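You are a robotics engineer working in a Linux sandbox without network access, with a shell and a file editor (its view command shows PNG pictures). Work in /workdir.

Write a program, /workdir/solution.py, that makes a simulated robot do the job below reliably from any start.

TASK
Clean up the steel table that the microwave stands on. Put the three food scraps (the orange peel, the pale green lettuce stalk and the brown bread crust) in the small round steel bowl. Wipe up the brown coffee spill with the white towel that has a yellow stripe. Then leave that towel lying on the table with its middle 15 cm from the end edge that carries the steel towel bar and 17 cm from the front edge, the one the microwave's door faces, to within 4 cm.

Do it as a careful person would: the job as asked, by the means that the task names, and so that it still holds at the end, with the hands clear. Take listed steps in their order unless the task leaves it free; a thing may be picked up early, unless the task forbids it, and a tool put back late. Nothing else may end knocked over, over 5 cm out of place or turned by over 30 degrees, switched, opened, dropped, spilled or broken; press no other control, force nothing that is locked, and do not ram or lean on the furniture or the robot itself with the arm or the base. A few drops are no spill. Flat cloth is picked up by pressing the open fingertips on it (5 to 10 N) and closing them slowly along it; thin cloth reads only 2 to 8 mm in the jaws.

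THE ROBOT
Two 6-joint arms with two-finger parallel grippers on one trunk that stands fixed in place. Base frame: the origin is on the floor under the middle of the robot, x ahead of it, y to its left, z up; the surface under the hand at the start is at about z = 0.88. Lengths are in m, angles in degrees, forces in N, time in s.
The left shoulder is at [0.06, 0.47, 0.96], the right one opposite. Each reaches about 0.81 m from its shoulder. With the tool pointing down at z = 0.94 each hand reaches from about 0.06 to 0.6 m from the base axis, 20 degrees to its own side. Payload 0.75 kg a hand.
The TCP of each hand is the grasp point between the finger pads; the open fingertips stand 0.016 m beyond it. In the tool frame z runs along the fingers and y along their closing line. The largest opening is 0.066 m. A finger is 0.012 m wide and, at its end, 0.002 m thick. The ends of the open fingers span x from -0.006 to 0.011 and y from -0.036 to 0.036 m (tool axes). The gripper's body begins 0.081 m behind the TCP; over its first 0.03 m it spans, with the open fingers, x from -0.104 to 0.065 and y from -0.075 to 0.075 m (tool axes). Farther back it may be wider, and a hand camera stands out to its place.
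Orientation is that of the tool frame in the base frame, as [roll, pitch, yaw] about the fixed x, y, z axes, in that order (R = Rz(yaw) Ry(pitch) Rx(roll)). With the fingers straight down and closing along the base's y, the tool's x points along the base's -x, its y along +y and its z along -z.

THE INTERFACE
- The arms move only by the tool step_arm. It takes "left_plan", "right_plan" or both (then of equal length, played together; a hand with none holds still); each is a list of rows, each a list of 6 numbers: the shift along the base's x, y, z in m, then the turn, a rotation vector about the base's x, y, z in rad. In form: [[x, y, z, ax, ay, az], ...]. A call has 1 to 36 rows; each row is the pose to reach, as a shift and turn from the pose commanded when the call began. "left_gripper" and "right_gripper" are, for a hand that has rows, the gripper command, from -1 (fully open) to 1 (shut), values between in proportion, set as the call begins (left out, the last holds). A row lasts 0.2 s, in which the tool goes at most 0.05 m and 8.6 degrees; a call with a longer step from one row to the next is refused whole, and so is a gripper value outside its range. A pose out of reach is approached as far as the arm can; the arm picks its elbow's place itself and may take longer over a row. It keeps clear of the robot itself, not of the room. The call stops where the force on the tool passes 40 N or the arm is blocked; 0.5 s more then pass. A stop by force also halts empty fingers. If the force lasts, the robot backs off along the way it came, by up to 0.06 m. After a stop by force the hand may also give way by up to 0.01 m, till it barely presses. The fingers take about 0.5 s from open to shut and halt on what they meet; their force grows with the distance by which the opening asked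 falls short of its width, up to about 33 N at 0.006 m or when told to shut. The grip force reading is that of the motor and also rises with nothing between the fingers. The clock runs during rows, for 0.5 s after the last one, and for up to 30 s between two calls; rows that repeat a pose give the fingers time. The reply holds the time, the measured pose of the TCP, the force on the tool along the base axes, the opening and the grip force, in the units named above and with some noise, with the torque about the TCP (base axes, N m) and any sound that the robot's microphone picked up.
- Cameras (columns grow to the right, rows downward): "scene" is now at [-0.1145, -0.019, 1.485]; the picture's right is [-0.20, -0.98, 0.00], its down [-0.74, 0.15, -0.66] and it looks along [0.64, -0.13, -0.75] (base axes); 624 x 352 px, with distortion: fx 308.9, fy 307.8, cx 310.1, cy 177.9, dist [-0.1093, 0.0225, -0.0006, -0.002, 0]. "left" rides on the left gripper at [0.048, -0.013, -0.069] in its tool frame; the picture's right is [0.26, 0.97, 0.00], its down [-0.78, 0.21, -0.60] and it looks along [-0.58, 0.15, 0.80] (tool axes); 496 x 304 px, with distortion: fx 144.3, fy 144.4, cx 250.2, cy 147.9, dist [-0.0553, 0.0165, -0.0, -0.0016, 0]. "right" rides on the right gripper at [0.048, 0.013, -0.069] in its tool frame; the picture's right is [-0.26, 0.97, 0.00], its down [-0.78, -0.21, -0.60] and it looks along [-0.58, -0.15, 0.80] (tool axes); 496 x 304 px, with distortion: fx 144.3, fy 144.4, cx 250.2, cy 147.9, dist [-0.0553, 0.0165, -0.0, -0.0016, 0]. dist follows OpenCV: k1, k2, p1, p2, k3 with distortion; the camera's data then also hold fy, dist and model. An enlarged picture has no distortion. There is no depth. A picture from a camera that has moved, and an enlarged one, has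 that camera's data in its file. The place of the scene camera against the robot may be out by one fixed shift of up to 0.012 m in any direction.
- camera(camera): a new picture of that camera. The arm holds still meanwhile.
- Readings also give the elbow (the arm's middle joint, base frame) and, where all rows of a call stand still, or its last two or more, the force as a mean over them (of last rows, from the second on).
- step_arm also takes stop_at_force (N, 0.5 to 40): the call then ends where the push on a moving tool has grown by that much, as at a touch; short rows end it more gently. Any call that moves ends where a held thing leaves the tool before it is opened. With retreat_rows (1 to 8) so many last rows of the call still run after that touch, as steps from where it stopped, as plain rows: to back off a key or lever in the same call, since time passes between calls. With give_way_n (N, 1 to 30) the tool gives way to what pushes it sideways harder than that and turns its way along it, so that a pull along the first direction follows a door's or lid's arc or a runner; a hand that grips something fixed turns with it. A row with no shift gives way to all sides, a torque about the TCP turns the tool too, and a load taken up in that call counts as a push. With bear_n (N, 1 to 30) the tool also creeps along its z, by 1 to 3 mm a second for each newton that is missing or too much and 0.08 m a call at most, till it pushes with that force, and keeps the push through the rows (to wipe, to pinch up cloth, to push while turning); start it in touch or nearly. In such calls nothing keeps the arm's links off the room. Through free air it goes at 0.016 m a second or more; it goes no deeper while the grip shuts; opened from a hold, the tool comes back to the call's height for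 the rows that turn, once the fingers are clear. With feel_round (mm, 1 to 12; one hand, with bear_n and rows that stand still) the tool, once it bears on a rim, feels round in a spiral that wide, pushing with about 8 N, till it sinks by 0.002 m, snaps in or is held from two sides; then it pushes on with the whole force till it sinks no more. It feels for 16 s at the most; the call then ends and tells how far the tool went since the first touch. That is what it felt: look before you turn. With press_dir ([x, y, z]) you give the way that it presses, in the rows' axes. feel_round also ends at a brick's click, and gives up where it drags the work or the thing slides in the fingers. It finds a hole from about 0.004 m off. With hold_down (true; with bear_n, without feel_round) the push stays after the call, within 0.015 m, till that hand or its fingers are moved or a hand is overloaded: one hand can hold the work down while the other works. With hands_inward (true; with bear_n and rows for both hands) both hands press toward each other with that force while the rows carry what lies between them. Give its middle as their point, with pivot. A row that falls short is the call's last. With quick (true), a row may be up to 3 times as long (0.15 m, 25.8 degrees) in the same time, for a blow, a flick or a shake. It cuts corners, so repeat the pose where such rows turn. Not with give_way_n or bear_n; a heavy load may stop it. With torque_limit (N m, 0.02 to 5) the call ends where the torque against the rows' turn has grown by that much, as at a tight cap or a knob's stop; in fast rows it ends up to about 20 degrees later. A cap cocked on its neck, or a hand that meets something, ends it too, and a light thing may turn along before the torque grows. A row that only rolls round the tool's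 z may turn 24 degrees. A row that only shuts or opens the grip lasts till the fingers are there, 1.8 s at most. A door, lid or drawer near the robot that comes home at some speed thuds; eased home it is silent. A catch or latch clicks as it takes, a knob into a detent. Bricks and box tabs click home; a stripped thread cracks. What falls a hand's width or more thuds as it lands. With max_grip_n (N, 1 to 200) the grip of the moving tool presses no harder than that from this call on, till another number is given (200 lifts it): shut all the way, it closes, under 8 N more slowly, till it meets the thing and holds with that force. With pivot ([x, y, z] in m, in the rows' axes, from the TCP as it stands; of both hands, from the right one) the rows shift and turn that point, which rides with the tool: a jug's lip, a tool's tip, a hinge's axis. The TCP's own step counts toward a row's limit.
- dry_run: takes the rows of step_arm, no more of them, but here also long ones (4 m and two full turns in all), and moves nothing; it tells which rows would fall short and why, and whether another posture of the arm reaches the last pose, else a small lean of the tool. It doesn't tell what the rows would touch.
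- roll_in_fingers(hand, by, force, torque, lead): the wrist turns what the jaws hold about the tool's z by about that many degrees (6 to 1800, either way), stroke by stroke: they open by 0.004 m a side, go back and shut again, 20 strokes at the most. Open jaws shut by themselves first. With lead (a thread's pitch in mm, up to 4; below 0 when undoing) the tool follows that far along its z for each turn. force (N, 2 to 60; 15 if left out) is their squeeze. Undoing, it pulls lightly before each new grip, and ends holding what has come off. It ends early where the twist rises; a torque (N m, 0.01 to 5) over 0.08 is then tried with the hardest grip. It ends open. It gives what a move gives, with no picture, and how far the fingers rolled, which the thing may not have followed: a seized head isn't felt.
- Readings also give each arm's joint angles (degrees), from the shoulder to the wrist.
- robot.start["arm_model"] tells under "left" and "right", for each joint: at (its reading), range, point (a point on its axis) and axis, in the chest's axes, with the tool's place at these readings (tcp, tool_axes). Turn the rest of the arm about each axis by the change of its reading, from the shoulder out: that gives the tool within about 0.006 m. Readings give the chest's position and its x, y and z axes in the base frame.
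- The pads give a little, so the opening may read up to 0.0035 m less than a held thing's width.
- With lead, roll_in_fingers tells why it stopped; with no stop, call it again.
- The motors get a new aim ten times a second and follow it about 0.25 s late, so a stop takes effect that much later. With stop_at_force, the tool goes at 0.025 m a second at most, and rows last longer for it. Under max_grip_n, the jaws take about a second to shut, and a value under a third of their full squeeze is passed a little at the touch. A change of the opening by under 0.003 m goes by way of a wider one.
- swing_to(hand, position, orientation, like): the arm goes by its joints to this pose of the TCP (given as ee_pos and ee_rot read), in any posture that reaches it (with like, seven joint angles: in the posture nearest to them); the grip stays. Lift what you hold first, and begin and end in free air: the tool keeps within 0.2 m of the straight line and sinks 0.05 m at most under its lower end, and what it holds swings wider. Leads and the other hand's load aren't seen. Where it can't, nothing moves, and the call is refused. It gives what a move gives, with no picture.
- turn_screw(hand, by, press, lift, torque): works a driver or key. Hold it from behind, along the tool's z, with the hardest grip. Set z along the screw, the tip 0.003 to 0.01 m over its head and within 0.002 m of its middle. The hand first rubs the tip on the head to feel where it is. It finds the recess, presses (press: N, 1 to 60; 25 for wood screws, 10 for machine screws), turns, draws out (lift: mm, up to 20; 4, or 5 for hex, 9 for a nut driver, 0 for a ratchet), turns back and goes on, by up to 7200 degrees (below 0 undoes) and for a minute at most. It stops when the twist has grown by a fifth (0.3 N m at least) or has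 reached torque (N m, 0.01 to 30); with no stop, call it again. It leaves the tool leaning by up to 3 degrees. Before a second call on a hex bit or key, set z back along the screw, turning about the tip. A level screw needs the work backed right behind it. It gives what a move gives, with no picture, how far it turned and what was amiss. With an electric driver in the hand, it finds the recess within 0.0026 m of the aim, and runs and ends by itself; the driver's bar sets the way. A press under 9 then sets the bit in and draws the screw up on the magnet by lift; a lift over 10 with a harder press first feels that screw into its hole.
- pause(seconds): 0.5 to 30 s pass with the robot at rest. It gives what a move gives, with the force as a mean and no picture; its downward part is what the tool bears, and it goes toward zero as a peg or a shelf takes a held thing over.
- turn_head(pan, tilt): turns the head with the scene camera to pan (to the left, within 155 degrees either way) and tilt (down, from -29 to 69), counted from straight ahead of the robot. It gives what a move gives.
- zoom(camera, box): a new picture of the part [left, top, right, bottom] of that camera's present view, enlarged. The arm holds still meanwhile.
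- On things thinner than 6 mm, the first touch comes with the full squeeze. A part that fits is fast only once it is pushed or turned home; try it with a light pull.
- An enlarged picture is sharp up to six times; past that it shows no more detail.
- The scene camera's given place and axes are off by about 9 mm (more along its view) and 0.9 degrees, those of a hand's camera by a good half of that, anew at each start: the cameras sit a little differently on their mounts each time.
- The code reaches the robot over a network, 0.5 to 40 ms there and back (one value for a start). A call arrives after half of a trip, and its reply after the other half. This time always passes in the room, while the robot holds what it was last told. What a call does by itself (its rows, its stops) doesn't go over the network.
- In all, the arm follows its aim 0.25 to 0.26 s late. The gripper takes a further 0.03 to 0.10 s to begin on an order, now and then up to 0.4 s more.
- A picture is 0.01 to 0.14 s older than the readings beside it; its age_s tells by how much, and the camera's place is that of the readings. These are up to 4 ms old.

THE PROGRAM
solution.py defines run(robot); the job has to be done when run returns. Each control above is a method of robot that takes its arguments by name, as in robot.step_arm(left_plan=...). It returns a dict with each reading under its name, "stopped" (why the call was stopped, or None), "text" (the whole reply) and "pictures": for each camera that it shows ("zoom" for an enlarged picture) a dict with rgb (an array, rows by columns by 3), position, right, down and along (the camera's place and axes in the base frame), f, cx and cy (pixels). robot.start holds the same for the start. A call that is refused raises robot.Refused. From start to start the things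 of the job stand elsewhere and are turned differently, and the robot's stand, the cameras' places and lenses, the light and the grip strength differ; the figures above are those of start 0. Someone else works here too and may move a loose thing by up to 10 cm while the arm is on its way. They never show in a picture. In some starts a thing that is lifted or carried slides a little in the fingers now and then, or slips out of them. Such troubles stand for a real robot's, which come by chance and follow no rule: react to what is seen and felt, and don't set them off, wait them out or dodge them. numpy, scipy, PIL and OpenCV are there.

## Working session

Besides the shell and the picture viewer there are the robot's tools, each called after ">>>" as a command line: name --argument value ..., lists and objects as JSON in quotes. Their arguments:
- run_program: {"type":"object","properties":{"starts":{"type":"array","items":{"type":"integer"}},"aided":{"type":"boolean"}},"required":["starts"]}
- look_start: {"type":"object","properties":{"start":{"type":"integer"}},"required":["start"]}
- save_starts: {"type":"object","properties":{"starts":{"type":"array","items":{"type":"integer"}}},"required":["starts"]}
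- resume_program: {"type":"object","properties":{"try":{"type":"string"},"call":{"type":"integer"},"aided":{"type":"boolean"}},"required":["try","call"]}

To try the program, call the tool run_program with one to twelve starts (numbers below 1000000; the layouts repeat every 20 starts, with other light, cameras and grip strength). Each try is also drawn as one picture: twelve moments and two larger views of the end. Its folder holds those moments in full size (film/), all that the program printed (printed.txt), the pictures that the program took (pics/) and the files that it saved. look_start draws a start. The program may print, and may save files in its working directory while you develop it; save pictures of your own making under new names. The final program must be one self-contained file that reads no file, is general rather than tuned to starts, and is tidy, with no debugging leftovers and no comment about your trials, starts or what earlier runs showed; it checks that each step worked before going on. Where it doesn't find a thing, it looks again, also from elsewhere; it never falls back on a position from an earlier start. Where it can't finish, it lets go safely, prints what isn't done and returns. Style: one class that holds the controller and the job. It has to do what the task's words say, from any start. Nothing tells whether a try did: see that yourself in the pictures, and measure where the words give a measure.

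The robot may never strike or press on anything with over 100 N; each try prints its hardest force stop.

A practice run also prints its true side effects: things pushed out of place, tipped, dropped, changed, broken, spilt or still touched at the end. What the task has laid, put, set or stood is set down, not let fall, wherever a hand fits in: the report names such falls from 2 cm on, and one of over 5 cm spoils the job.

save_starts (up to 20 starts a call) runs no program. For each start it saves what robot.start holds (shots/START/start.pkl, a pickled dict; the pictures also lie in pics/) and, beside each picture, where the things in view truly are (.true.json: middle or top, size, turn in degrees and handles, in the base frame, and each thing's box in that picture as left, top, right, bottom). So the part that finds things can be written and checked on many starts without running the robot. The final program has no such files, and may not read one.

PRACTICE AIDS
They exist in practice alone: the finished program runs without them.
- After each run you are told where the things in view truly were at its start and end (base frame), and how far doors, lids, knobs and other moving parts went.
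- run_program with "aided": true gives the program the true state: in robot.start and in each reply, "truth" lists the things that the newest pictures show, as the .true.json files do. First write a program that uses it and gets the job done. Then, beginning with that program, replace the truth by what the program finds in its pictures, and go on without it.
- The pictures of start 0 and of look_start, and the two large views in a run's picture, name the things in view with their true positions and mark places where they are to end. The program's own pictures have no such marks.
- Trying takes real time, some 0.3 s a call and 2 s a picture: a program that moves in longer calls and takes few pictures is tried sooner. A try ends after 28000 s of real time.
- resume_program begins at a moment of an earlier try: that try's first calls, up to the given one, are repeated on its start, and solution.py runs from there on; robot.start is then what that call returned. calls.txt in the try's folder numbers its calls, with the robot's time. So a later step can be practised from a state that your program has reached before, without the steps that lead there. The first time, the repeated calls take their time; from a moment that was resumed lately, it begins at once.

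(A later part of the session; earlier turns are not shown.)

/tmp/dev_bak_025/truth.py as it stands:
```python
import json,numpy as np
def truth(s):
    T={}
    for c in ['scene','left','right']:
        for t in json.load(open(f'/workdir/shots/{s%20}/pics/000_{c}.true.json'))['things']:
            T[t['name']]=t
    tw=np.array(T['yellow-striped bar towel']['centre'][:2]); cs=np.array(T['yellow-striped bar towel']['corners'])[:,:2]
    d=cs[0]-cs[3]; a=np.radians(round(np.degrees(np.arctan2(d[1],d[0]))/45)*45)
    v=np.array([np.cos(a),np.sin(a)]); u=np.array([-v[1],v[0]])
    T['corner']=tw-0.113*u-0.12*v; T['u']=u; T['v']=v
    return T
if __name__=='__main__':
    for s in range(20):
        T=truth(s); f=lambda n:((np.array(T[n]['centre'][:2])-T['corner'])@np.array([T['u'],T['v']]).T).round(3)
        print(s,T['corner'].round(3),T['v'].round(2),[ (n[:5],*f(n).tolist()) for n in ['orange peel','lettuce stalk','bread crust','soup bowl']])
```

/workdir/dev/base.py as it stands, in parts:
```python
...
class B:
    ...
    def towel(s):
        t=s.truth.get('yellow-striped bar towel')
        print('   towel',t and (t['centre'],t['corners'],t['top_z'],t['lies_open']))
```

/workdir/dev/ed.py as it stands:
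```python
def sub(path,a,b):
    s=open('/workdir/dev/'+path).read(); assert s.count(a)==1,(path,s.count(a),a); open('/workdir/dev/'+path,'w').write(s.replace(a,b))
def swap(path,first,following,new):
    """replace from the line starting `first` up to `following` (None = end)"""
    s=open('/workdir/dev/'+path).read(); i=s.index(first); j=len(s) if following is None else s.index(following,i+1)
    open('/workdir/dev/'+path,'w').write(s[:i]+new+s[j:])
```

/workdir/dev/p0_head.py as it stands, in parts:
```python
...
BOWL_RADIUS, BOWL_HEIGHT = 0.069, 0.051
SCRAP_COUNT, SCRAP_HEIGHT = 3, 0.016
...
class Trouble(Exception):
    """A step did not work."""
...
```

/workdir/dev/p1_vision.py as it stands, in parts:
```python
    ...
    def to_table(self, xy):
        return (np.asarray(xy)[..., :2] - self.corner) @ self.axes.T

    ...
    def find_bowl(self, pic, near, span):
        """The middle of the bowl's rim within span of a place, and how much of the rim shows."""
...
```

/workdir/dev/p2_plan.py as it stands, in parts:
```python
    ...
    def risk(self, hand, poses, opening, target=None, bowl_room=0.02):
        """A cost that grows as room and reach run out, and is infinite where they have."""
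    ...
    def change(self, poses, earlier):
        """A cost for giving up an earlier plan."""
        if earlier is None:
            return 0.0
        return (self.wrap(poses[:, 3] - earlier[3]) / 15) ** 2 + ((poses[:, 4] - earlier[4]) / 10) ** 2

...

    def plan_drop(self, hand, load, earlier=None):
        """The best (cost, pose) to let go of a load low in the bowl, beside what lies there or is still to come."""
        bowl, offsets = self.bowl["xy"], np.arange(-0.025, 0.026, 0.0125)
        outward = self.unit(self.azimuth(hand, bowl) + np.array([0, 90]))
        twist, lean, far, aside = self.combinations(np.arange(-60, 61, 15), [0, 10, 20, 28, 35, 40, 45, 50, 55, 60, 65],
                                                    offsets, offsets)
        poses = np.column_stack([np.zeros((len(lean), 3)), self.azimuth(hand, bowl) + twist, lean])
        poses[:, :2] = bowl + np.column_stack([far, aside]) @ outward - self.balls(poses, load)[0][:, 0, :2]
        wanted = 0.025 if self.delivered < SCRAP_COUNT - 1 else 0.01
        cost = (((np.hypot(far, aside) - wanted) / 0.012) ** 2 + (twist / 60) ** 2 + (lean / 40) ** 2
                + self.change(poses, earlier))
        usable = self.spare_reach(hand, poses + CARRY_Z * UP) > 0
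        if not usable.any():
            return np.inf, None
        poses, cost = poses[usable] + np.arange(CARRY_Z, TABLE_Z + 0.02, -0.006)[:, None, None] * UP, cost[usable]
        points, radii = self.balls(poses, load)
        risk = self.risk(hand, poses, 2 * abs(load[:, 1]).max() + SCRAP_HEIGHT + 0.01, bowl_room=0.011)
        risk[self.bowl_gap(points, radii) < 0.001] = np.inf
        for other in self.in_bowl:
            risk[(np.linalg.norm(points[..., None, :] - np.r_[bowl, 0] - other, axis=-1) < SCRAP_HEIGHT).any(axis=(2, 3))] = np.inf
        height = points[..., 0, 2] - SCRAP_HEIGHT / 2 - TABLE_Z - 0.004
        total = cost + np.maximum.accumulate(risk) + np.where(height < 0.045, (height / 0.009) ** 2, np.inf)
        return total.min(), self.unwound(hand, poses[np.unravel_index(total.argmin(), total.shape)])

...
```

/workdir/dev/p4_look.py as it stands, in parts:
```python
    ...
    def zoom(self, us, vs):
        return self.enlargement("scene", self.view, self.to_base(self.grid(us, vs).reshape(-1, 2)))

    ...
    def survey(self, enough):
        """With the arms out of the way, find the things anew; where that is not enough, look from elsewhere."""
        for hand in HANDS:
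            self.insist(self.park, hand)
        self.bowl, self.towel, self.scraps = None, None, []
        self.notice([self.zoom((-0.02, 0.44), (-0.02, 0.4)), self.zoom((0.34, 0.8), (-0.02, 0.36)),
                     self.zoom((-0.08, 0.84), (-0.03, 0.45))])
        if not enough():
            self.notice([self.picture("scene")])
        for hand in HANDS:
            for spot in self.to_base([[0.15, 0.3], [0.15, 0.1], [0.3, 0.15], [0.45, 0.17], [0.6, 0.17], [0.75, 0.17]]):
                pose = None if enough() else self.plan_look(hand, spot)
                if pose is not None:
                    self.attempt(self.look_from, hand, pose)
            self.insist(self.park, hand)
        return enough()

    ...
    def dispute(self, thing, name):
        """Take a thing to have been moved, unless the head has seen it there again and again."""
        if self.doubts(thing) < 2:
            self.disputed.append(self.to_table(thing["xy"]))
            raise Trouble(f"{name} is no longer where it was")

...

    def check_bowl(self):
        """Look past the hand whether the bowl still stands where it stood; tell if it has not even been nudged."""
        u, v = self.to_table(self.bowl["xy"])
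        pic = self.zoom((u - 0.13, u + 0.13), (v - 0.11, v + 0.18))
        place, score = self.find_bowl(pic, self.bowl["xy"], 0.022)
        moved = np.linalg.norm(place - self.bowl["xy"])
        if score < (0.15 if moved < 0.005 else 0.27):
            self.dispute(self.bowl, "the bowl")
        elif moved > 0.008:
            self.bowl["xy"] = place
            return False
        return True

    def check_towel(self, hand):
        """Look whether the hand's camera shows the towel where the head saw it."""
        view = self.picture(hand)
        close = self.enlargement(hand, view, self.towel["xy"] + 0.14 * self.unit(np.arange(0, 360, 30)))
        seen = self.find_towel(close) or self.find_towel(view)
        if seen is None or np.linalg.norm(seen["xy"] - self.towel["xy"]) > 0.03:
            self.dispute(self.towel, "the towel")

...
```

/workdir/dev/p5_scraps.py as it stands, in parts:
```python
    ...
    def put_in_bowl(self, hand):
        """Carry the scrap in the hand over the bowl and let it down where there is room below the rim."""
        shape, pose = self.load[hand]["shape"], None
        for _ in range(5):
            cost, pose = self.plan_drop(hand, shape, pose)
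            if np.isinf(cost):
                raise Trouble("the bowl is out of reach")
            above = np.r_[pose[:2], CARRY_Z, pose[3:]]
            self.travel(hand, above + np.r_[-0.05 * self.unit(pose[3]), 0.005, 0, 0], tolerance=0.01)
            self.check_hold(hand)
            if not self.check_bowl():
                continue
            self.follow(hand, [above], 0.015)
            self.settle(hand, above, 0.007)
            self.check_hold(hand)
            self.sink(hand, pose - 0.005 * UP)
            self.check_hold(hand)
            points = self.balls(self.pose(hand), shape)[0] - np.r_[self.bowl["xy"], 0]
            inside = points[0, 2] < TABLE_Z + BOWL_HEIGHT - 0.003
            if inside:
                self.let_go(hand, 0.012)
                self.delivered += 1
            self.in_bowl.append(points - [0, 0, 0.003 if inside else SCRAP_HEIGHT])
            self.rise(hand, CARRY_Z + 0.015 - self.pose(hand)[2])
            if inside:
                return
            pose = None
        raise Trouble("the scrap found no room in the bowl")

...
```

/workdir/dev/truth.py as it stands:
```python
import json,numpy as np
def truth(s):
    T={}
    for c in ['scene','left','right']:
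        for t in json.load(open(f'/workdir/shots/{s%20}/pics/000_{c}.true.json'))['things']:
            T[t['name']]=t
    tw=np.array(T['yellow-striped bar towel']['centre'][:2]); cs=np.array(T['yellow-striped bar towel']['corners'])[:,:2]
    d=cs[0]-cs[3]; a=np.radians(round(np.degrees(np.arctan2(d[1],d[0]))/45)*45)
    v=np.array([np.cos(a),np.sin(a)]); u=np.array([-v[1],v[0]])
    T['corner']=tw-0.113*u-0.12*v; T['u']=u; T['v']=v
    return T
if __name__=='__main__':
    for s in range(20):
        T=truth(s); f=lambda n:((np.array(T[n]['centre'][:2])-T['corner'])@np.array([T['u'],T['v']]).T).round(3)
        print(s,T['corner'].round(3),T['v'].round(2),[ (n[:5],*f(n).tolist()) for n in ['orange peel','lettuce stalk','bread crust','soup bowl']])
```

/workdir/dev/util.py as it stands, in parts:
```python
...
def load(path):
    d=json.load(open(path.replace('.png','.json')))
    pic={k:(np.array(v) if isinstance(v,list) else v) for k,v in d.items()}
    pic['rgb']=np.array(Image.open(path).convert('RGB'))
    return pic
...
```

View /tmp/v.png

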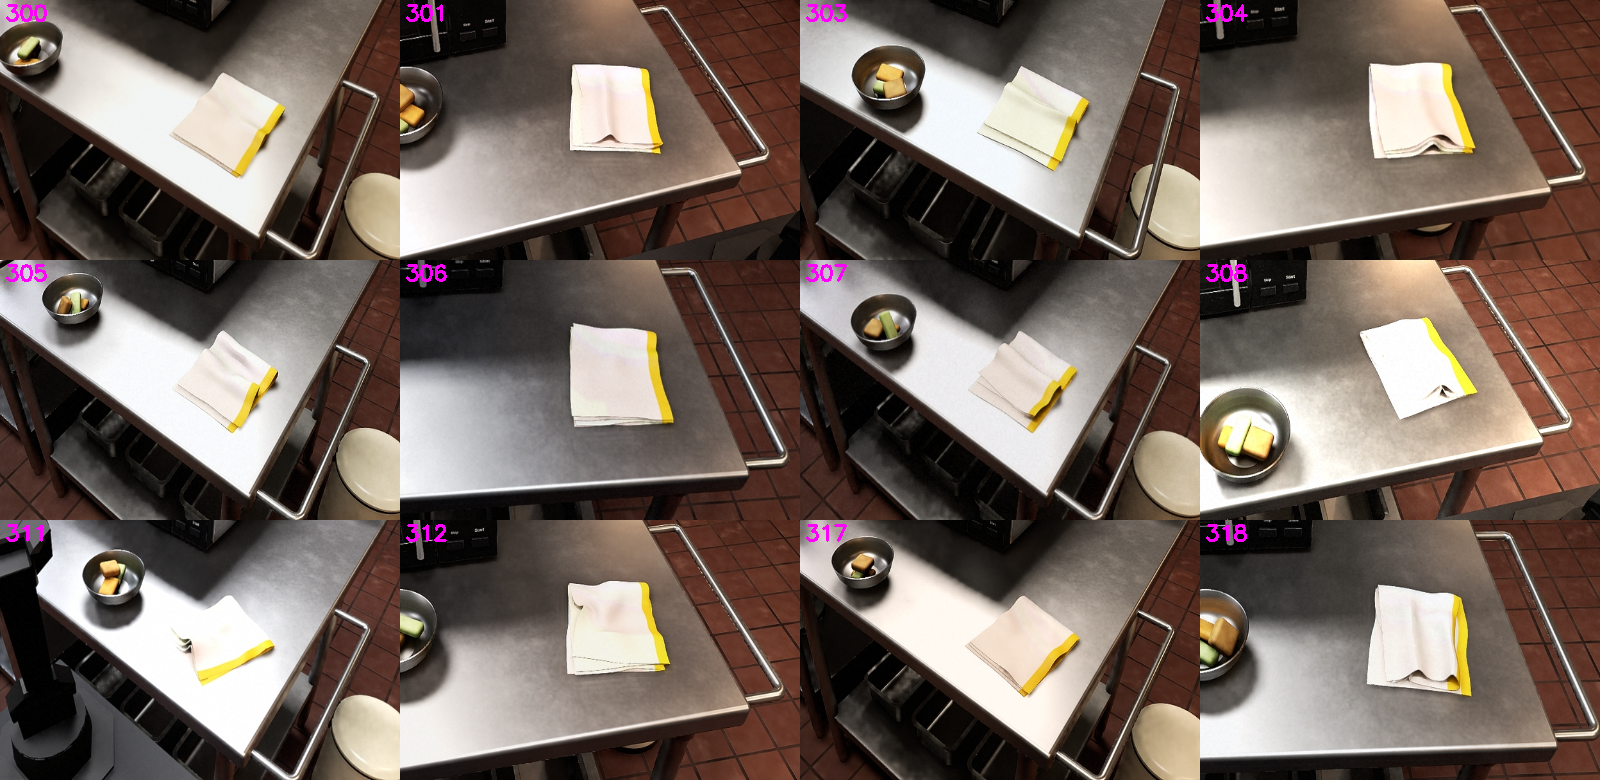

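```bash
cd /workdir && cp -r dev /tmp/dev_bak_028 && awk 'length>120{print FILENAME": "FNR": "length}' dev/p[0-9]_*.py; cat dev/ends.py; cat dev/towel_err.py; ls runs | tail -15; ls runs/028_start301 | grep -v '^c[0-9]' | head -30
```

```text
dev/p2_plan.py: 195: 131
import sys,glob,re,cv2,numpy as np
run=sys.argv[1]; ims=[]
for d in sorted(glob.glob(f'/workdir/runs/{run}_start*')):
    L=open(d+'/log.txt').read().split('\n')
    z=[int(l.split()[0][1:]) for l in L if re.match(r"  #\d+ zoom \{'camera': 'scene'",l)]
    im=cv2.resize(cv2.imread(f'{d}/c{z[-3]:03d}_zoom.png'),(400,260)); cv2.putText(im,d.split('start')[-1],(5,20),0,0.7,(255,0,255),2); ims.append(im)
while len(ims)%4: ims.append(ims[0]*0)
cv2.imwrite('/tmp/v.png',np.vstack([np.hstack(ims[i:i+4]) for i in range(0,len(ims),4)]))
import sys,re; sys.path.insert(0,'dev')
from util import *
from truth import truth
for r in sorted(sum((glob.glob(f'runs/{a}_start*') for a in sys.argv[1:]),[])):
    if not os.path.exists(r+'/log.txt'): continue
    L=open(r+'/log.txt').read().split('\n'); T=truth(int(r.split('start')[1])); A=np.array([T['u'],T['v']])
    m=[l for l in L if l.startswith('locate_table')]
    if not m or not any(l.startswith('pinch_towel') for l in L): continue
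    nums=[float(x) for x in re.findall(r'-?\d+\.\d+',m[0])]; corner=np.array(nums[:2]); v=np.array(nums[2:4]); axes=np.array([[-v[1],v[0]],v])
    he=np.zeros(2); row=[]; tr=None; k=0; last=None
    for l in L:
        if l.startswith('check_scrap') and 'TROUBLE' not in l: he=np.array(eval(l[l.rindex('['):]))
        if l.startswith('switch_to'): he=he+np.array(eval(l[l.rindex('['):]))
        mm=re.search(r"'yellow', \[([-0-9.]+), ([-0-9.]+), ([-0-9.]+)",l)
        if mm: tr=np.array([float(mm.group(1)),float(mm.group(2))])
        if l.startswith('pinch_towel [') : k+=1
        if l.startswith('survey'):
            mm=re.search(r"\{'xy': \[([-0-9.]+), ([-0-9.]+)\], 'turn': ([-0-9.]+), 'size': \[0.18",l)
            if mm and tr is not None:
                p=(np.array([float(mm.group(1)),float(mm.group(2))])-corner-he)@axes.T; t=(tr-T['corner'])@A.T
                s=f"{k}: true-goal {((t-[0.15,0.17])*1e3).round().astype(int)} seen-true {((p+[0.008,0.002]-t)*1e3).round().astype(int)} a{(float(mm.group(3))-np.degrees(np.arctan2(v[1],v[0]))+45)%90-45:.0f}"
                s=re.sub(r'\[ +','[',re.sub(r' +',' ',s))
                if row and last==k: row[-1]=s
                else: row.append(s)
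                last=k
    print(r[5:],' | '.join(x.split('seen-true')[1] if x.startswith('0:') else x for x in row))
027_start215
027_start216
027_start219
028_start300
028_start301
028_start303
028_start304
028_start305
028_start306
028_start307
028_start308
028_start311
028_start312
028_start317
028_start318
calls.txt
film
film.png
log.txt
pics
printed.txt
solution.py
```

```bash
cd /workdir && python3 - <<'E'
import sys; sys.path.insert(0,'dev')
from ed import *
swap('p4_look.py','    def check_bowl(self):','    def check_towel(','''    def check_bowl(self):
        """Look past the hand whether the bowl still stands where it stood."""
        u, v = self.to_table(self.bowl["xy"])
        pic = self.zoom((u - 0.13, u + 0.13), (v - 0.11, v + 0.18))
        if self.find_bowl(pic, self.bowl["xy"], 0.005)[1] < 0.18:
            self.dispute(self.bowl, "the bowl")

''')
sub('p4_look.py','self.towel["xy"]) > 0.03:','self.towel["xy"]) > 0.04:')
sub('p5_scraps.py','''        shape, pose = self.load[hand]["shape"], None
        for _ in range(5):
            cost, pose = self.plan_drop(hand, shape, pose)
''','''        shape = self.load[hand]["shape"]
        for allowance in (-0.003, 0, 0.003, 0.006, 0.009):
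            cost, pose = self.plan_drop(hand, shape)
''')
sub('p5_scraps.py','''            if not self.check_bowl():
                continue
''','''            self.check_bowl()
''')
sub('p5_scraps.py','TABLE_Z + BOWL_HEIGHT - 0.003\n','TABLE_Z + BOWL_HEIGHT + allowance\n')
sub('p5_scraps.py','''                return
            pose = None
''','''                return
''')
sub('p5_scraps.py','''        if not self.check_bowl():
            raise Trouble("the bowl is no longer where it was")
''','''        self.check_bowl()
''')
sub('p2_plan.py','def plan_drop(self, hand, load, earlier=None):','def plan_drop(self, hand, load):')
sub('p2_plan.py','''        cost = (((np.hypot(far, aside) - wanted) / 0.012) ** 2 + (twist / 60) ** 2 + (lean / 40) ** 2
                + self.change(poses, earlier))
''','''        cost = ((np.hypot(far, aside) - wanted) / 0.012) ** 2 + (twist / 60) ** 2 + (lean / 40) ** 2
''')
sub('p2_plan.py','''            risk[(np.linalg.norm(points[..., None, :] - np.r_[bowl, 0] - other, axis=-1) < SCRAP_HEIGHT).any(axis=(2, 3))] = np.inf
''','''            apart = np.linalg.norm(points[..., None, :] - np.r_[bowl, 0] - other, axis=-1)
            risk[apart.min(axis=(2, 3)) < SCRAP_HEIGHT] = np.inf
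''')
E
cat dev/t9.py | head -60; grep -n "find_bowl" runs/028_start3*/log.txt | grep " 0.022 " | sed 's/.*start\([0-9]*\).*find_bowl/\1/' | head -80
```

```text
import sys,re; sys.path.insert(0,'dev')
from util import *
ns=cleaner(); C=ns['TableCleaner']
c=C.__new__(C)
good=[];bad=[]
for r in sorted(glob.glob('runs/02[378]_start*')):
    L=open(r+'/log.txt').read().split('\n'); he=np.zeros(6); fresh=False
    for i,l in enumerate(L):
        if l.startswith('locate_table'):
            nums=[float(x) for x in re.findall(r'-?\d+\.\d+',l)]; c.corner=np.array(nums[:2]); v=np.array(nums[2:4]); c.axes=np.array([[-v[1],v[0]],v])
        if l.startswith('level_head'): he[3:]=np.radians(eval(l[l.rindex('['):]))
        if l.startswith('check_scrap') and 'TROUBLE' not in l: he[:2]=eval(l[l.rindex('['):])
        if l.startswith('switch_to'): he[:2]+=eval(l[l.rindex('['):])
        if l.startswith('survey'): fresh=True
        m=re.search(r'find_bowl \[([-0-9.]+), ([-0-9.]+)\] (0.12|0.022) ',l)
        if m:
            if fresh: b=np.array([float(m.group(1)),float(m.group(2))]); fresh=False
            j=i
            while 'zoom {' not in L[j]: j-=1
            n=int(re.search(r'#(\d+)',L[j]).group(1)); pic=load(f'{r}/c{n:03d}_zoom.png'); pic=c.corrected(pic,he,pic['position'])
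            good.append((c.find_bowl(pic,b,0.005)[1],r[5:],n))
            bad+=[c.find_bowl(pic,b+d*c.unit(a),0.005)[1] for d in (0.035,0.06,0.09) for a in range(0,360,60)]
g=np.array([x[0] for x in good]); bad=np.array(bad)
print(len(g),np.percentile(g,[0,2,5,20,50]).round(2),np.percentile(bad,[50,80,90,95,99,100]).round(2))
print([(round(a,2),b,n) for a,b,n in sorted(good)[:14]])
for t in (0.1,0.13,0.15,0.18,0.2,0.25): print(t,(g<t).mean().round(3),(bad>t).mean().round(3))
300 [0.7086, 0.1609] 0.022 -> [[0.7086, 0.1629], 0.5396]
300 [0.7015, 0.1679] 0.022 -> [[0.7015, 0.1679], 0.5748]
300 [0.7068, 0.1706] 0.022 -> [[0.7068, 0.1706], 0.5052]
301 [0.4463, 0.0245] 0.022 -> [[0.4463, 0.0245], 0.467]
301 [0.4483, 0.0241] 0.022 -> [[0.4303, 0.0241], 0.3317]
301 [0.4303, 0.0241] 0.022 -> [[0.4443, 0.0221], 0.3358]
301 [0.4443, 0.0221] 0.022 -> [[0.4283, 0.0301], 0.2938]
301 [0.4283, 0.0301] 0.022 -> [[0.4303, 0.0221], 0.3394]
301 [0.4303, 0.0221] 0.022 -> [[0.4463, 0.0241], 0.3707]
301 [0.4484, 0.0247] 0.022 -> [[0.4284, 0.0227], 0.3281]
301 [0.4284, 0.0227] 0.022 -> [[0.4464, 0.0247], 0.3844]
301 [0.4464, 0.0247] 0.022 -> [[0.4264, 0.0207], 0.3169]
301 [0.4264, 0.0207] 0.022 -> [[0.4464, 0.0247], 0.3914]
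301 [0.4464, 0.0247] 0.022 -> [[0.4304, 0.0207], 0.3274]
301 [0.4474, 0.0251] 0.022 -> [[0.4294, 0.0231], 0.3217]
301 [0.4294, 0.0231] 0.022 -> [[0.4454, 0.0251], 0.3642]
301 [0.4454, 0.0251] 0.022 -> [[0.4254, 0.0211], 0.3184]
301 [0.4254, 0.0211] 0.022 -> [[0.4454, 0.0251], 0.3301]
301 [0.4454, 0.0251] 0.022 -> [[0.4454, 0.0251], 0.3305]
301 [0.4522, 0.0376] 0.022 -> [[0.4502, 0.0356], 0.478]
303 [0.5827, -0.0677] 0.022 -> [[0.5807, -0.0697], 0.5575]
303 [0.5882, -0.0704] 0.022 -> [[0.5862, -0.0724], 0.4378]
303 [0.5882, -0.0704] 0.022 -> [[0.5862, -0.0704], 0.6544]
303 [0.5875, -0.0779] 0.022 -> [[0.5875, -0.0779], 0.3768]
304 [0.4285, 0.221] 0.022 -> [[0.4285, 0.219], 0.4857]
304 [0.4266, 0.2324] 0.022 -> [[0.4286, 0.2324], 0.5971]
304 [0.4352, 0.2374] 0.022 -> [[0.4332, 0.2374], 0.6542]
304 [0.4352, 0.2374] 0.022 -> [[0.4312, 0.2374], 0.6135]
304 [0.4352, 0.2374] 0.022 -> [[0.4412, 0.2454], 0.4389]
304 [0.4412, 0.2454] 0.022 -> [[0.4412, 0.2454], 0.438]
305 [0.7008, 0.1407] 0.022 -> [[0.7008, 0.1427], 0.4239]
305 [0.7, 0.1319] 0.022 -> [[0.698, 0.1319], 0.3949]
305 [0.6883, 0.13] 0.022 -> [[0.6883, 0.132], 0.285]
305 [0.6883, 0.13] 0.022 -> [[0.6723, 0.132], 0.2764]
305 [0.6723, 0.132] 0.022 -> [[0.6803, 0.132], 0.3249]
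305 [0.6803, 0.132] 0.022 -> [[0.6823, 0.132], 0.3107]
305 [0.6803, 0.132] 0.022 -> [[0.6883, 0.13], 0.4667]
305 [0.6878, 0.1291] 0.022 -> [[0.6878, 0.1291], 0.4775]
305 [0.6878, 0.1291] 0.022 -> [[0.6878, 0.1291], 0.4459]
305 [0.6878, 0.1291] 0.022 -> [[0.6878, 0.1291], 0.4447]
305 [0.6878, 0.1291] 0.022 -> [[0.6878, 0.1291], 0.4578]
305 [0.6878, 0.1291] 0.022 -> [[0.6878, 0.1291], 0.44]
305 [0.689, 0.1264] 0.022 -> [[0.687, 0.1284], 0.4303]
305 [0.689, 0.1264] 0.022 -> [[0.687, 0.1264], 0.4517]
305 [0.689, 0.1264] 0.022 -> [[0.687, 0.1264], 0.4409]
305 [0.689, 0.1264] 0.022 -> [[0.687, 0.1264], 0.4324]
305 [0.689, 0.1264] 0.022 -> [[0.687, 0.1264], 0.4322]
305 [0.6896, 0.1263] 0.022 -> [[0.6896, 0.1263], 0.4093]
305 [0.6896, 0.1263] 0.022 -> [[0.6896, 0.1263], 0.3682]
305 [0.6896, 0.1263] 0.022 -> [[0.6896, 0.1263], 0.3674]
306 [0.3909, 0.1779] 0.022 -> [[0.3889, 0.1779], 0.5772]
306 [0.3918, 0.1879] 0.022 -> [[0.3898, 0.1859], 0.5697]
306 [0.3956, 0.1812] 0.022 -> [[0.3916, 0.1812], 0.6625]
306 [0.3956, 0.1812] 0.022 -> [[0.3916, 0.1792], 0.5534]
307 [0.6047, 0.0866] 0.022 -> [[0.6067, 0.0866], 0.5238]
307 [0.5967, 0.0788] 0.022 -> [[0.5987, 0.0808], 0.4951]
307 [0.6064, 0.0857] 0.022 -> [[0.6064, 0.0857], 0.617]
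307 [0.6064, 0.0857] 0.022 -> [[0.6064, 0.0857], 0.7101]
308 [0.3019, -0.0403] 0.022 -> [[0.3019, -0.0423], 0.5427]
308 [0.3037, -0.0359] 0.022 -> [[0.3037, -0.0379], 0.5269]
308 [0.3306, -0.0463] 0.022 -> [[0.3326, -0.0463], 0.6406]
311 [0.3335, 0.5915] 0.022 -> [[0.3335, 0.5915], 0.4776]
311 [0.335, 0.5978] 0.022 -> [[0.335, 0.5998], 0.3939]
311 [0.3469, 0.5924] 0.022 -> [[0.3489, 0.5924], 0.4428]
312 [0.4753, 0.06] 0.022 -> [[0.4773, 0.06], 0.4841]
312 [0.4741, 0.0541] 0.022 -> [[0.4741, 0.0541], 0.5638]
312 [0.4781, 0.0553] 0.022 -> [[0.4761, 0.0553], 0.415]
317 [0.6974, 0.1063] 0.022 -> [[0.6974, 0.1063], 0.462]
317 [0.6937, 0.0992] 0.022 -> [[0.6917, 0.1012], 0.4012]
317 [0.6891, 0.0962] 0.022 -> [[0.6891, 0.1002], 0.4428]
317 [0.6891, 0.0962] 0.022 -> [[0.6871, 0.0982], 0.4328]
317 [0.6891, 0.0962] 0.022 -> [[0.6891, 0.0982], 0.4545]
318 [0.3946, 0.0952] 0.022 -> [[0.3946, 0.0912], 0.4966]
318 [0.3696, 0.0821] 0.022 -> [[0.3516, 0.0701], 0.3323]
318 [0.3516, 0.0701] 0.022 -> [[0.3696, 0.0821], 0.3071]
318 [0.3696, 0.0821] 0.022 -> [[0.3516, 0.0701], 0.3462]
318 [0.3516, 0.0701] 0.022 -> [[0.3696, 0.0821], 0.3186]
318 [0.3696, 0.0821] 0.022 -> [[0.3516, 0.0701], 0.3514]
318 [0.3705, 0.0839] 0.022 -> [[0.3525, 0.0719], 0.3217]
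318 [0.3525, 0.0719] 0.022 -> [[0.3705, 0.0839], 0.3207]
```

```bash
cd /workdir && for s in 308 318 304; do echo == $s; python3 - <<E
import re
L=open('runs/028_start$s/log.txt').read().split('\n'); last=None
for i,l in enumerate(L):
    m=re.search(r"\('(?:steel |small |bowl|round)[^']*', \[([-0-9.]+), ([-0-9.]+), ([-0-9.]+)",l)
    if m:
        p=tuple(float(x) for x in m.groups())
        if last is None or max(abs(a-b) for a,b in zip(p,last))>0.002: print(i,L[i-1][:60],p); last=p
E
done; grep -m1 truth runs/028_start308/log.txt; cat runs/028_start308/printed.txt; python3 dev/t9.py
```

```text
== 308
== 318
== 304
      truth [('orange', [0.404, -0.235, 0.887], -167.0), ('soup b', [0.304, -0.04, 0.906], -156.0), ('lettuc', [0.309, -0.296, 0.888], -7.0), ('bread ', [0.482, -0.102, 0.889], -34.0), ('yellow', [0.348, -0.397, 0.884], None), ('oil bo', [0.43, 0.53, 1.083], -90.0), ('dip cu', [0.37, 0.7, 0.898], -90.0), ('dip cu', [0.37, 0.8, 0.898], -90.0), ('oil bo', [0.43, 0.53, 0.984], -90.0), ('dip cu', [0.37, 0.9, 0.898], -90.0), ('hot sa', [0.5, 0.43, 1.083], -90.0)]
Looking again, because a scrap is no longer where it was.
Looking again, because a scrap is no longer where it was.
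Looking again, because a scrap is no longer where it was.
Done: putting the scraps in the bowl.
Done: leaving the bowl in its place.
Done: wiping up the spill.
Looking again, because the towel is no longer where it was.
Looking again, because the towel is no longer where it was.
Done: laying the towel in its place.
real 822 sim 426.4 calls 265
158 [0.14 0.22 0.28 0.33 0.45] [0.03 0.13 0.19 0.24 0.35 0.46]
[(np.float64(0.14), '023_start138', 110), (np.float64(0.17), '023_start138', 114), (np.float64(0.2), '027_start219', 119), (np.float64(0.22), '027_start219', 159), (np.float64(0.23), '028_start305', 208), (np.float64(0.25), '023_start138', 112), (np.float64(0.27), '028_start304', 133), (np.float64(0.27), '028_start301', 165), (np.float64(0.28), '028_start301', 128), (np.float64(0.28), '028_start301', 169), (np.float64(0.28), '028_start305', 193), (np.float64(0.28), '028_start301', 73), (np.float64(0.28), '023_start138', 148), (np.float64(0.28), '028_start301', 124)]
0.1 0.0 0.266
0.13 0.0 0.193
0.15 0.006 0.16
0.18 0.013 0.116
0.2 0.013 0.089
0.25 0.032 0.045
```

```bash
cd /workdir && for s in 308 318 304; do echo == $s; python3 - <<E
import re
L=open('runs/028_start$s/log.txt').read().split('\n'); last={}
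for i,l in enumerate(L):
    for m in re.finditer(r"\('(soup b|orange|lettuc|bread |yellow)', \[([-0-9.]+), ([-0-9.]+), ([-0-9.]+)",l):
        n=m.group(1); p=tuple(float(x) for x in m.groups()[1:])
        if n in('soup b',) and (n not in last or max(abs(a-b) for a,b in zip(p,last[n]))>0.002): print(i,L[i-1][:60],n,p); last[n]=p
    if 'TROUBLE' in l or l.startswith(('slide_bowl','put_in')): print(i,l[:150])
E
done
```

```text
== 308
4   #4 camera {'camera': 'scene'} soup b (0.304, -0.04, 0.906)
41 check_scrap TROUBLE a scrap is no longer where it was
42 pick_up TROUBLE a scrap is no longer where it was
122 put_in_bowl ['right'] -> None [[0.0128, 0.0218, 0.8974]]
125   #63 zoom {'camera': 'scene', 'box': [275, 137, 493, 284]} soup b (0.306, -0.037, 0.906)
146 check_scrap TROUBLE a scrap is no longer where it was
147 pick_up TROUBLE a scrap is no longer where it was
171 check_scrap TROUBLE a scrap is no longer where it was
172 pick_up TROUBLE a scrap is no longer where it was
237 put_in_bowl ['right'] -> None [[0.0128, 0.0218, 0.8974], [-0.0119, -0.0213, 0.9102]]
313 put_in_bowl ['right'] -> None [[0.0128, 0.0218, 0.8974], [-0.0119, -0.0213, 0.9102], [-0.0206, 0.0138, 0.9243]]
444 check_towel TROUBLE the towel is no longer where it was
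469 check_towel TROUBLE the towel is no longer where it was
== 318
4   #4 camera {'camera': 'scene'} soup b (0.4, 0.09, 0.906)
92 put_in_bowl ['right'] -> None [[-0.015, -0.0053, 0.9013]]
96   #51 zoom {'camera': 'scene', 'box': [278, 151, 451, 258]} soup b (0.395, 0.09, 0.906)
117 check_scrap TROUBLE a scrap is no longer where it was
118 pick_up TROUBLE a scrap is no longer where it was
200 put_in_bowl TROUBLE the scrap found no room in the bowl
286 put_in_bowl TROUBLE the scrap found no room in the bowl
375 put_in_bowl ['left'] -> None [[-0.015, -0.0053, 0.9013], [0.02, -0.0023, 0.9072]]
409 slide_bowl ['left', [-0.0693, 0.04]] -> None 
412   #200 zoom {'camera': 'scene', 'box': [278, 151, 451, 258]} soup b (0.307, 0.132, 0.906)
475 put_in_bowl ['left'] -> None [[-0.015, -0.0053, 0.9013], [0.02, -0.0023, 0.9072], [-0.0066, -0.0352, 0.915]]
478   #237 zoom {'camera': 'scene', 'box': [278, 151, 451, 258]} soup b (0.307, 0.123, 0.906)
519 slide_bowl ['left', [0.086, -0.032]] -> None 
522   #258 zoom {'camera': 'scene', 'box': [278, 151, 451, 258]} soup b (0.385, 0.084, 0.906)
== 304
4   #4 camera {'camera': 'scene'} soup b (0.42, 0.23, 0.906)
91 put_in_bowl ['left'] -> None [[-0.0205, 0.0132, 0.909]]
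157 put_in_bowl ['left'] -> None [[-0.0205, 0.0132, 0.909], [0.0223, -0.0142, 0.9051]]
243   #133 zoom {'camera': 'scene', 'box': [141, 170, 245, 258]} soup b (0.428, 0.238, 0.906)
267 put_in_bowl ['left'] -> None [[-0.0205, 0.0132, 0.909], [0.0223, -0.0142, 0.9051], [-0.0128, -0.022, 0.9169], [0.0136, 0.021, 0.9168], [0.0164, -0.023
270   #149 zoom {'camera': 'scene', 'box': [280, 140, 464, 258]} soup b (0.43, 0.236, 0.906)
```

```bash
cd /workdir && sed -n 125,313p runs/028_start308/log.txt | grep -v '^  #' | cut -c1-330 | grep -E 'survey|check_scrap|calibrate|choose|truth|ABOVE|pick_up' | sed "s/, ('oil bo.*//" | head -60
```

```text
      truth [('orange', [0.313, -0.023, 0.898], -113.0), ('soup b', [0.306, -0.037, 0.906], -159.0), ('lettuc', [0.309, -0.296, 0.888], -7.0), ('bread ', [0.482, -0.102, 0.889], -34.0), ('yellow', [0.348, -0.397, 0.884], None)
      truth [('orange', [0.313, -0.023, 0.898], -113.0), ('soup b', [0.306, -0.037, 0.906], -159.0), ('lettuc', [0.309, -0.296, 0.888], -7.0), ('bread ', [0.482, -0.102, 0.889], -34.0), ('yellow', [0.348, -0.397, 0.884], None)
      truth [('orange', [0.313, -0.023, 0.898], -113.0), ('soup b', [0.306, -0.037, 0.906], -159.0), ('lettuc', [0.309, -0.296, 0.888], -7.0), ('bread ', [0.482, -0.102, 0.889], -34.0), ('yellow', [0.348, -0.397, 0.884], None)
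survey ['fn'] -> [{'xy': [0.4794, -0.1037], 'turn': 145.1037, 'size': [0.0419, 0.039], 'whole': True}, {'xy': [0.2868, -0.2904], 'turn': 79.2409, 'size': [0.0265, 0.0217], 'whole': True}] [{'xy': [0.3039, -0.0383]}, {'xy': [0.3449, -0.3964], 'turn': 177.7347, 'size': [0.18, 0.152]}, [{'xy': [0.4794, -0.1037], 'turn': 145.1037, '
choose_scrap [] -> [{'xy': [0.2868, -0.2904], 'turn': 79.2409, 'size': [0.0265, 0.0217], 'whole': True}, 'right', True] 
      truth [('orange', [0.313, -0.023, 0.898], -113.0), ('soup b', [0.306, -0.037, 0.906], -159.0), ('lettuc', [0.309, -0.296, 0.888], -7.0), ('bread ', [0.482, -0.102, 0.889], -34.0), ('yellow', [0.348, -0.397, 0.884], None)
calibrate ['right', 'pic', [0.2853, -0.2905, 0.9579, 78.929, -0.6841]] -> None {'left': [0.2, -5.3, 2.2, -2.4], 'right': [-0.3, 1.7, -0.4, 4.5]}
      truth [('orange', [0.313, -0.023, 0.898], -113.0), ('soup b', [0.306, -0.037, 0.906], -159.0), ('lettuc', [0.309, -0.296, 0.888], -7.0), ('bread ', [0.482, -0.102, 0.889], -34.0), ('yellow', [0.348, -0.397, 0.884], None)
check_scrap TROUBLE a scrap is no longer where it was
pick_up TROUBLE a scrap is no longer where it was
      truth [('orange', [0.313, -0.023, 0.898], -113.0), ('soup b', [0.306, -0.037, 0.906], -159.0), ('lettuc', [0.309, -0.296, 0.888], -7.0), ('bread ', [0.482, -0.102, 0.889], -34.0), ('yellow', [0.348, -0.397, 0.884], None)
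      truth [('orange', [0.313, -0.023, 0.898], -113.0), ('soup b', [0.306, -0.037, 0.906], -159.0), ('lettuc', [0.309, -0.296, 0.888], -7.0), ('bread ', [0.482, -0.102, 0.889], -34.0), ('yellow', [0.348, -0.397, 0.884], None)
      truth [('orange', [0.313, -0.023, 0.898], -113.0), ('soup b', [0.306, -0.037, 0.906], -159.0), ('lettuc', [0.309, -0.296, 0.888], -7.0), ('bread ', [0.482, -0.102, 0.889], -34.0), ('yellow', [0.348, -0.397, 0.884], None)
survey ['fn'] -> [{'xy': [0.4795, -0.1035], 'turn': 144.9034, 'size': [0.0419, 0.0388], 'whole': True}] [{'xy': [0.3039, -0.0383]}, {'xy': [0.3449, -0.3964], 'turn': 177.7583, 'size': [0.18, 0.152]}, [{'xy': [0.4795, -0.1035], 'turn': 144.9034, 'size': [0.0419, 0.0388], 'whole': True}]]
choose_scrap [] -> [{'xy': [0.4795, -0.1035], 'turn': 144.9034, 'size': [0.0419, 0.0388], 'whole': True}, 'right', True] 
      truth [('orange', [0.313, -0.023, 0.898], -113.0), ('soup b', [0.306, -0.037, 0.906], -159.0), ('lettuc', [0.309, -0.296, 0.888], -7.0), ('bread ', [0.466, -0.124, 0.889], -34.0), ('yellow', [0.348, -0.397, 0.884], None)
calibrate ['right', 'pic', [0.4574, -0.132, 0.9622, 54.956, 35.1428]] -> None {'left': [0.2, -5.3, 2.2, -2.4], 'right': [-0.2, 1.7, -0.4, 4.5]}
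      truth [('orange', [0.313, -0.023, 0.898], -113.0), ('soup b', [0.306, -0.037, 0.906], -159.0), ('lettuc', [0.309, -0.296, 0.888], -7.0), ('bread ', [0.448, -0.149, 0.889], -34.0), ('yellow', [0.348, -0.397, 0.884], None)
check_scrap TROUBLE a scrap is no longer where it was
pick_up TROUBLE a scrap is no longer where it was
      truth [('orange', [0.313, -0.023, 0.898], -113.0), ('soup b', [0.306, -0.037, 0.906], -159.0), ('lettuc', [0.309, -0.296, 0.888], -7.0), ('bread ', [0.447, -0.15, 0.889], -34.0), ('yellow', [0.348, -0.397, 0.884], None)
      truth [('orange', [0.313, -0.023, 0.898], -113.0), ('soup b', [0.306, -0.037, 0.906], -159.0), ('lettuc', [0.309, -0.296, 0.888], -7.0), ('bread ', [0.447, -0.15, 0.889], -34.0), ('yellow', [0.348, -0.397, 0.884], None)
      truth [('orange', [0.313, -0.023, 0.898], -113.0), ('soup b', [0.306, -0.037, 0.906], -159.0), ('lettuc', [0.309, -0.296, 0.888], -7.0), ('bread ', [0.447, -0.15, 0.889], -34.0), ('yellow', [0.348, -0.397, 0.884], None)
survey ['fn'] -> [{'xy': [0.4452, -0.1513], 'turn': 145.0296, 'size': [0.0416, 0.0389], 'whole': True}] [{'xy': [0.3039, -0.0383]}, {'xy': [0.3448, -0.3964], 'turn': 177.7605, 'size': [0.18, 0.152]}, [{'xy': [0.4452, -0.1513], 'turn': 145.0296, 'size': [0.0416, 0.0389], 'whole': True}]]
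choose_scrap [] -> [{'xy': [0.4452, -0.1513], 'turn': 145.0296, 'size': [0.0416, 0.0389], 'whole': True}, 'right', True] 
      truth [('orange', [0.313, -0.023, 0.898], -113.0), ('soup b', [0.306, -0.037, 0.906], -159.0), ('lettuc', [0.309, -0.296, 0.888], -7.0), ('bread ', [0.447, -0.15, 0.889], -34.0), ('yellow', [0.348, -0.397, 0.884], None)
calibrate ['right', 'pic', [0.4356, -0.1583, 0.9658, 54.8494, 11.6111]] -> None {'left': [0.2, -5.3, 2.2, -2.4], 'right': [-0.2, 1.7, -0.4, 4.5]}
      truth [('orange', [0.313, -0.023, 0.898], -113.0), ('soup b', [0.306, -0.037, 0.906], -159.0), ('lettuc', [0.309, -0.296, 0.888], -7.0), ('bread ', [0.447, -0.15, 0.889], -34.0), ('yellow', [0.348, -0.397, 0.884], None)
check_scrap ['right', {'xy': [0.445, -0.1504], 'turn': 145.2762, 'size': [0.0416, 0.0389], 'whole': True}] -> None [0.0167, -0.0024]
      truth [('orange', [0.313, -0.023, 0.898], -113.0), ('soup b', [0.306, -0.037, 0.906], -159.0), ('lettuc', [0.309, -0.296, 0.888], -7.0), ('bread ', [0.447, -0.15, 0.889], -34.0), ('yellow', [0.348, -0.397, 0.884], None)
calibrate ['right', 'pic', [0.4417, -0.1538, 0.9303, 55.3609, 11.598]] -> None {'left': [0.2, -5.3, 2.2, -2.4], 'right': [-0.2, 1.7, -0.5, 4.5]}
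      truth [('orange', [0.313, -0.023, 0.898], -113.0), ('soup b', [0.306, -0.037, 0.906], -159.0), ('lettuc', [0.309, -0.296, 0.888], -7.0), ('bread ', [0.447, -0.15, 0.889], -34.0), ('yellow', [0.348, -0.397, 0.884], None)
check_scrap ['right', {'xy': [0.4451, -0.1489], 'turn': 144.9104, 'size': [0.0416, 0.0389], 'whole': True}] -> None [0.0168, -0.0009]
pick_up ['right', {'xy': [0.4451, -0.1489], 'turn': 144.9104, 'size': [0.0416, 0.0389], 'whole': True}] -> None 
      truth [('orange', [0.313, -0.023, 0.898], -113.0), ('soup b', [0.306, -0.037, 0.906], -159.0), ('lettuc', [0.309, -0.296, 0.888], -7.0), ('bread ', [0.269, -0.103, 0.964], -29.0), ('yellow', [0.348, -0.397, 0.884], None)
ABOVE right [0.2921, -0.0546, 0.9801, 60.5043, 0.7697] [0.3037, -0.0359]
      truth [('orange', [0.313, -0.023, 0.898], -113.0), ('soup b', [0.306, -0.037, 0.906], -159.0), ('lettuc', [0.309, -0.296, 0.888], -7.0), ('bread ', [0.297, -0.051, 0.969], -29.0), ('yellow', [0.348, -0.397, 0.884], None)
      truth [('orange', [0.313, -0.023, 0.898], -114.0), ('soup b', [0.306, -0.036, 0.906], -159.0), ('lettuc', [0.309, -0.296, 0.888], -7.0), ('bread ', [0.296, -0.056, 0.908], -28.0), ('yellow', [0.348, -0.397, 0.884], None)
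      truth [('orange', [0.313, -0.023, 0.898], -114.0), ('soup b', [0.306, -0.036, 0.906], -159.0), ('lettuc', [0.309, -0.296, 0.888], -7.0), ('bread ', [0.296, -0.056, 0.908], -28.0), ('yellow', [0.348, -0.397, 0.884], None)
      truth [('orange', [0.313, -0.023, 0.898], -114.0), ('soup b', [0.306, -0.036, 0.906], -159.0), ('lettuc', [0.309, -0.296, 0.888], -7.0), ('bread ', [0.296, -0.056, 0.908], -28.0), ('yellow', [0.348, -0.397, 0.884], None)
      truth [('orange', [0.313, -0.023, 0.898], -114.0), ('soup b', [0.306, -0.036, 0.906], -159.0), ('lettuc', [0.309, -0.296, 0.888], -7.0), ('bread ', [0.296, -0.056, 0.908], -28.0), ('yellow', [0.348, -0.397, 0.884], None)
survey ['fn'] -> [{'xy': [0.2809, -0.2866], 'turn': 77.8186, 'size': [0.0276, 0.0188], 'whole': True}] [{'xy': [0.3037, -0.0359]}, {'xy': [0.3448, -0.394], 'turn': 177.7409, 'size': [0.18, 0.152]}, [{'xy': [0.2809, -0.2866], 'turn': 77.8186, 'size': [0.0276, 0.0188], 'whole': True}]]
choose_scrap [] -> [{'xy': [0.2809, -0.2866], 'turn': 77.8186, 'size': [0.0276, 0.0188], 'whole': True}, 'right', True] 
      truth [('orange', [0.313, -0.023, 0.898], -114.0), ('soup b', [0.306, -0.036, 0.906], -159.0), ('lettuc', [0.309, -0.296, 0.888], -7.0), ('bread ', [0.296, -0.056, 0.908], -28.0), ('yellow', [0.348, -0.397, 0.884], None)
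calibrate ['right', 'pic', [0.2752, -0.2868, 0.9702, 77.368, -0.1841]] -> None {'left': [0.2, -5.3, 2.2, -2.4], 'right': [-0.2, 1.7, -0.4, 4.5]}
      truth [('orange', [0.313, -0.023, 0.898], -114.0), ('soup b', [0.306, -0.036, 0.906], -159.0), ('lettuc', [0.309, -0.296, 0.888], -7.0), ('bread ', [0.296, -0.056, 0.908], -28.0), ('yellow', [0.348, -0.397, 0.884], None)
check_scrap ['right', {'xy': [0.3093, -0.2997], 'turn': -8.1274, 'size': [0.0276, 0.0188], 'whole': True}] -> None [0.0451, -0.014]
      truth [('orange', [0.313, -0.023, 0.898], -114.0), ('soup b', [0.306, -0.036, 0.906], -159.0), ('lettuc', [0.309, -0.296, 0.888], -7.0), ('bread ', [0.296, -0.056, 0.908], -28.0), ('yellow', [0.348, -0.397, 0.884], None)
calibrate ['right', 'pic', [0.3085, -0.2995, 0.9541, 82.0509, -0.7118]] -> None {'left': [0.2, -5.3, 2.2, -2.4], 'right': [-0.2, 1.7, -0.4, 4.6]}
      truth [('orange', [0.313, -0.023, 0.898], -114.0), ('soup b', [0.306, -0.036, 0.906], -159.0), ('lettuc', [0.309, -0.296, 0.888], -7.0), ('bread ', [0.296, -0.056, 0.908], -28.0), ('yellow', [0.348, -0.397, 0.884], None)
check_scrap ['right', {'xy': [0.3086, -0.2971], 'turn': -7.6894, 'size': [0.0276, 0.0188], 'whole': True}] -> None [0.0444, -0.0114]
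      truth [('orange', [0.313, -0.023, 0.898], -114.0), ('soup b', [0.306, -0.036, 0.906], -159.0), ('lettuc', [0.309, -0.296, 0.888], -7.0), ('bread ', [0.296, -0.056, 0.908], -28.0), ('yellow', [0.348, -0.397, 0.884], None)
calibrate ['right', 'pic', [0.3095, -0.2986, 0.9323, 82.3527, 0.0244]] -> None {'left': [0.2, -5.3, 2.2, -2.4], 'right': [-0.1, 1.7, -0.4, 4.6]}
      truth [('orange', [0.313, -0.023, 0.898], -114.0), ('soup b', [0.306, -0.036, 0.906], -159.0), ('lettuc', [0.309, -0.296, 0.888], -7.0), ('bread ', [0.296, -0.056, 0.908], -28.0), ('yellow', [0.348, -0.397, 0.884], None)
check_scrap ['right', {'xy': [0.3078, -0.297], 'turn': -7.6578, 'size': [0.0276, 0.0188], 'whole': True}] -> None [0.0436, -0.0113]
pick_up ['right', {'xy': [0.3078, -0.297], 'turn': -7.6578, 'size': [0.0276, 0.0188], 'whole': True}] -> None 
      truth [('orange', [0.313, -0.023, 0.898], -114.0), ('soup b', [0.306, -0.036, 0.906], -159.0), ('lettuc', [0.313, -0.08, 0.975], -3.0), ('bread ', [0.296, -0.056, 0.908], -28.0), ('yellow', [0.348, -0.397, 0.884], None)
ABOVE right [0.3093, -0.0328, 0.9758, 87.8692, 10.27] [0.3306, -0.0463]
      truth [('orange', [0.313, -0.023, 0.898], -114.0), ('soup b', [0.306, -0.036, 0.906], -159.0), ('lettuc', [0.311, -0.031, 0.969], -2.0), ('bread ', [0.296, -0.056, 0.908], -28.0), ('yellow', [0.348, -0.397, 0.884], None)
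```

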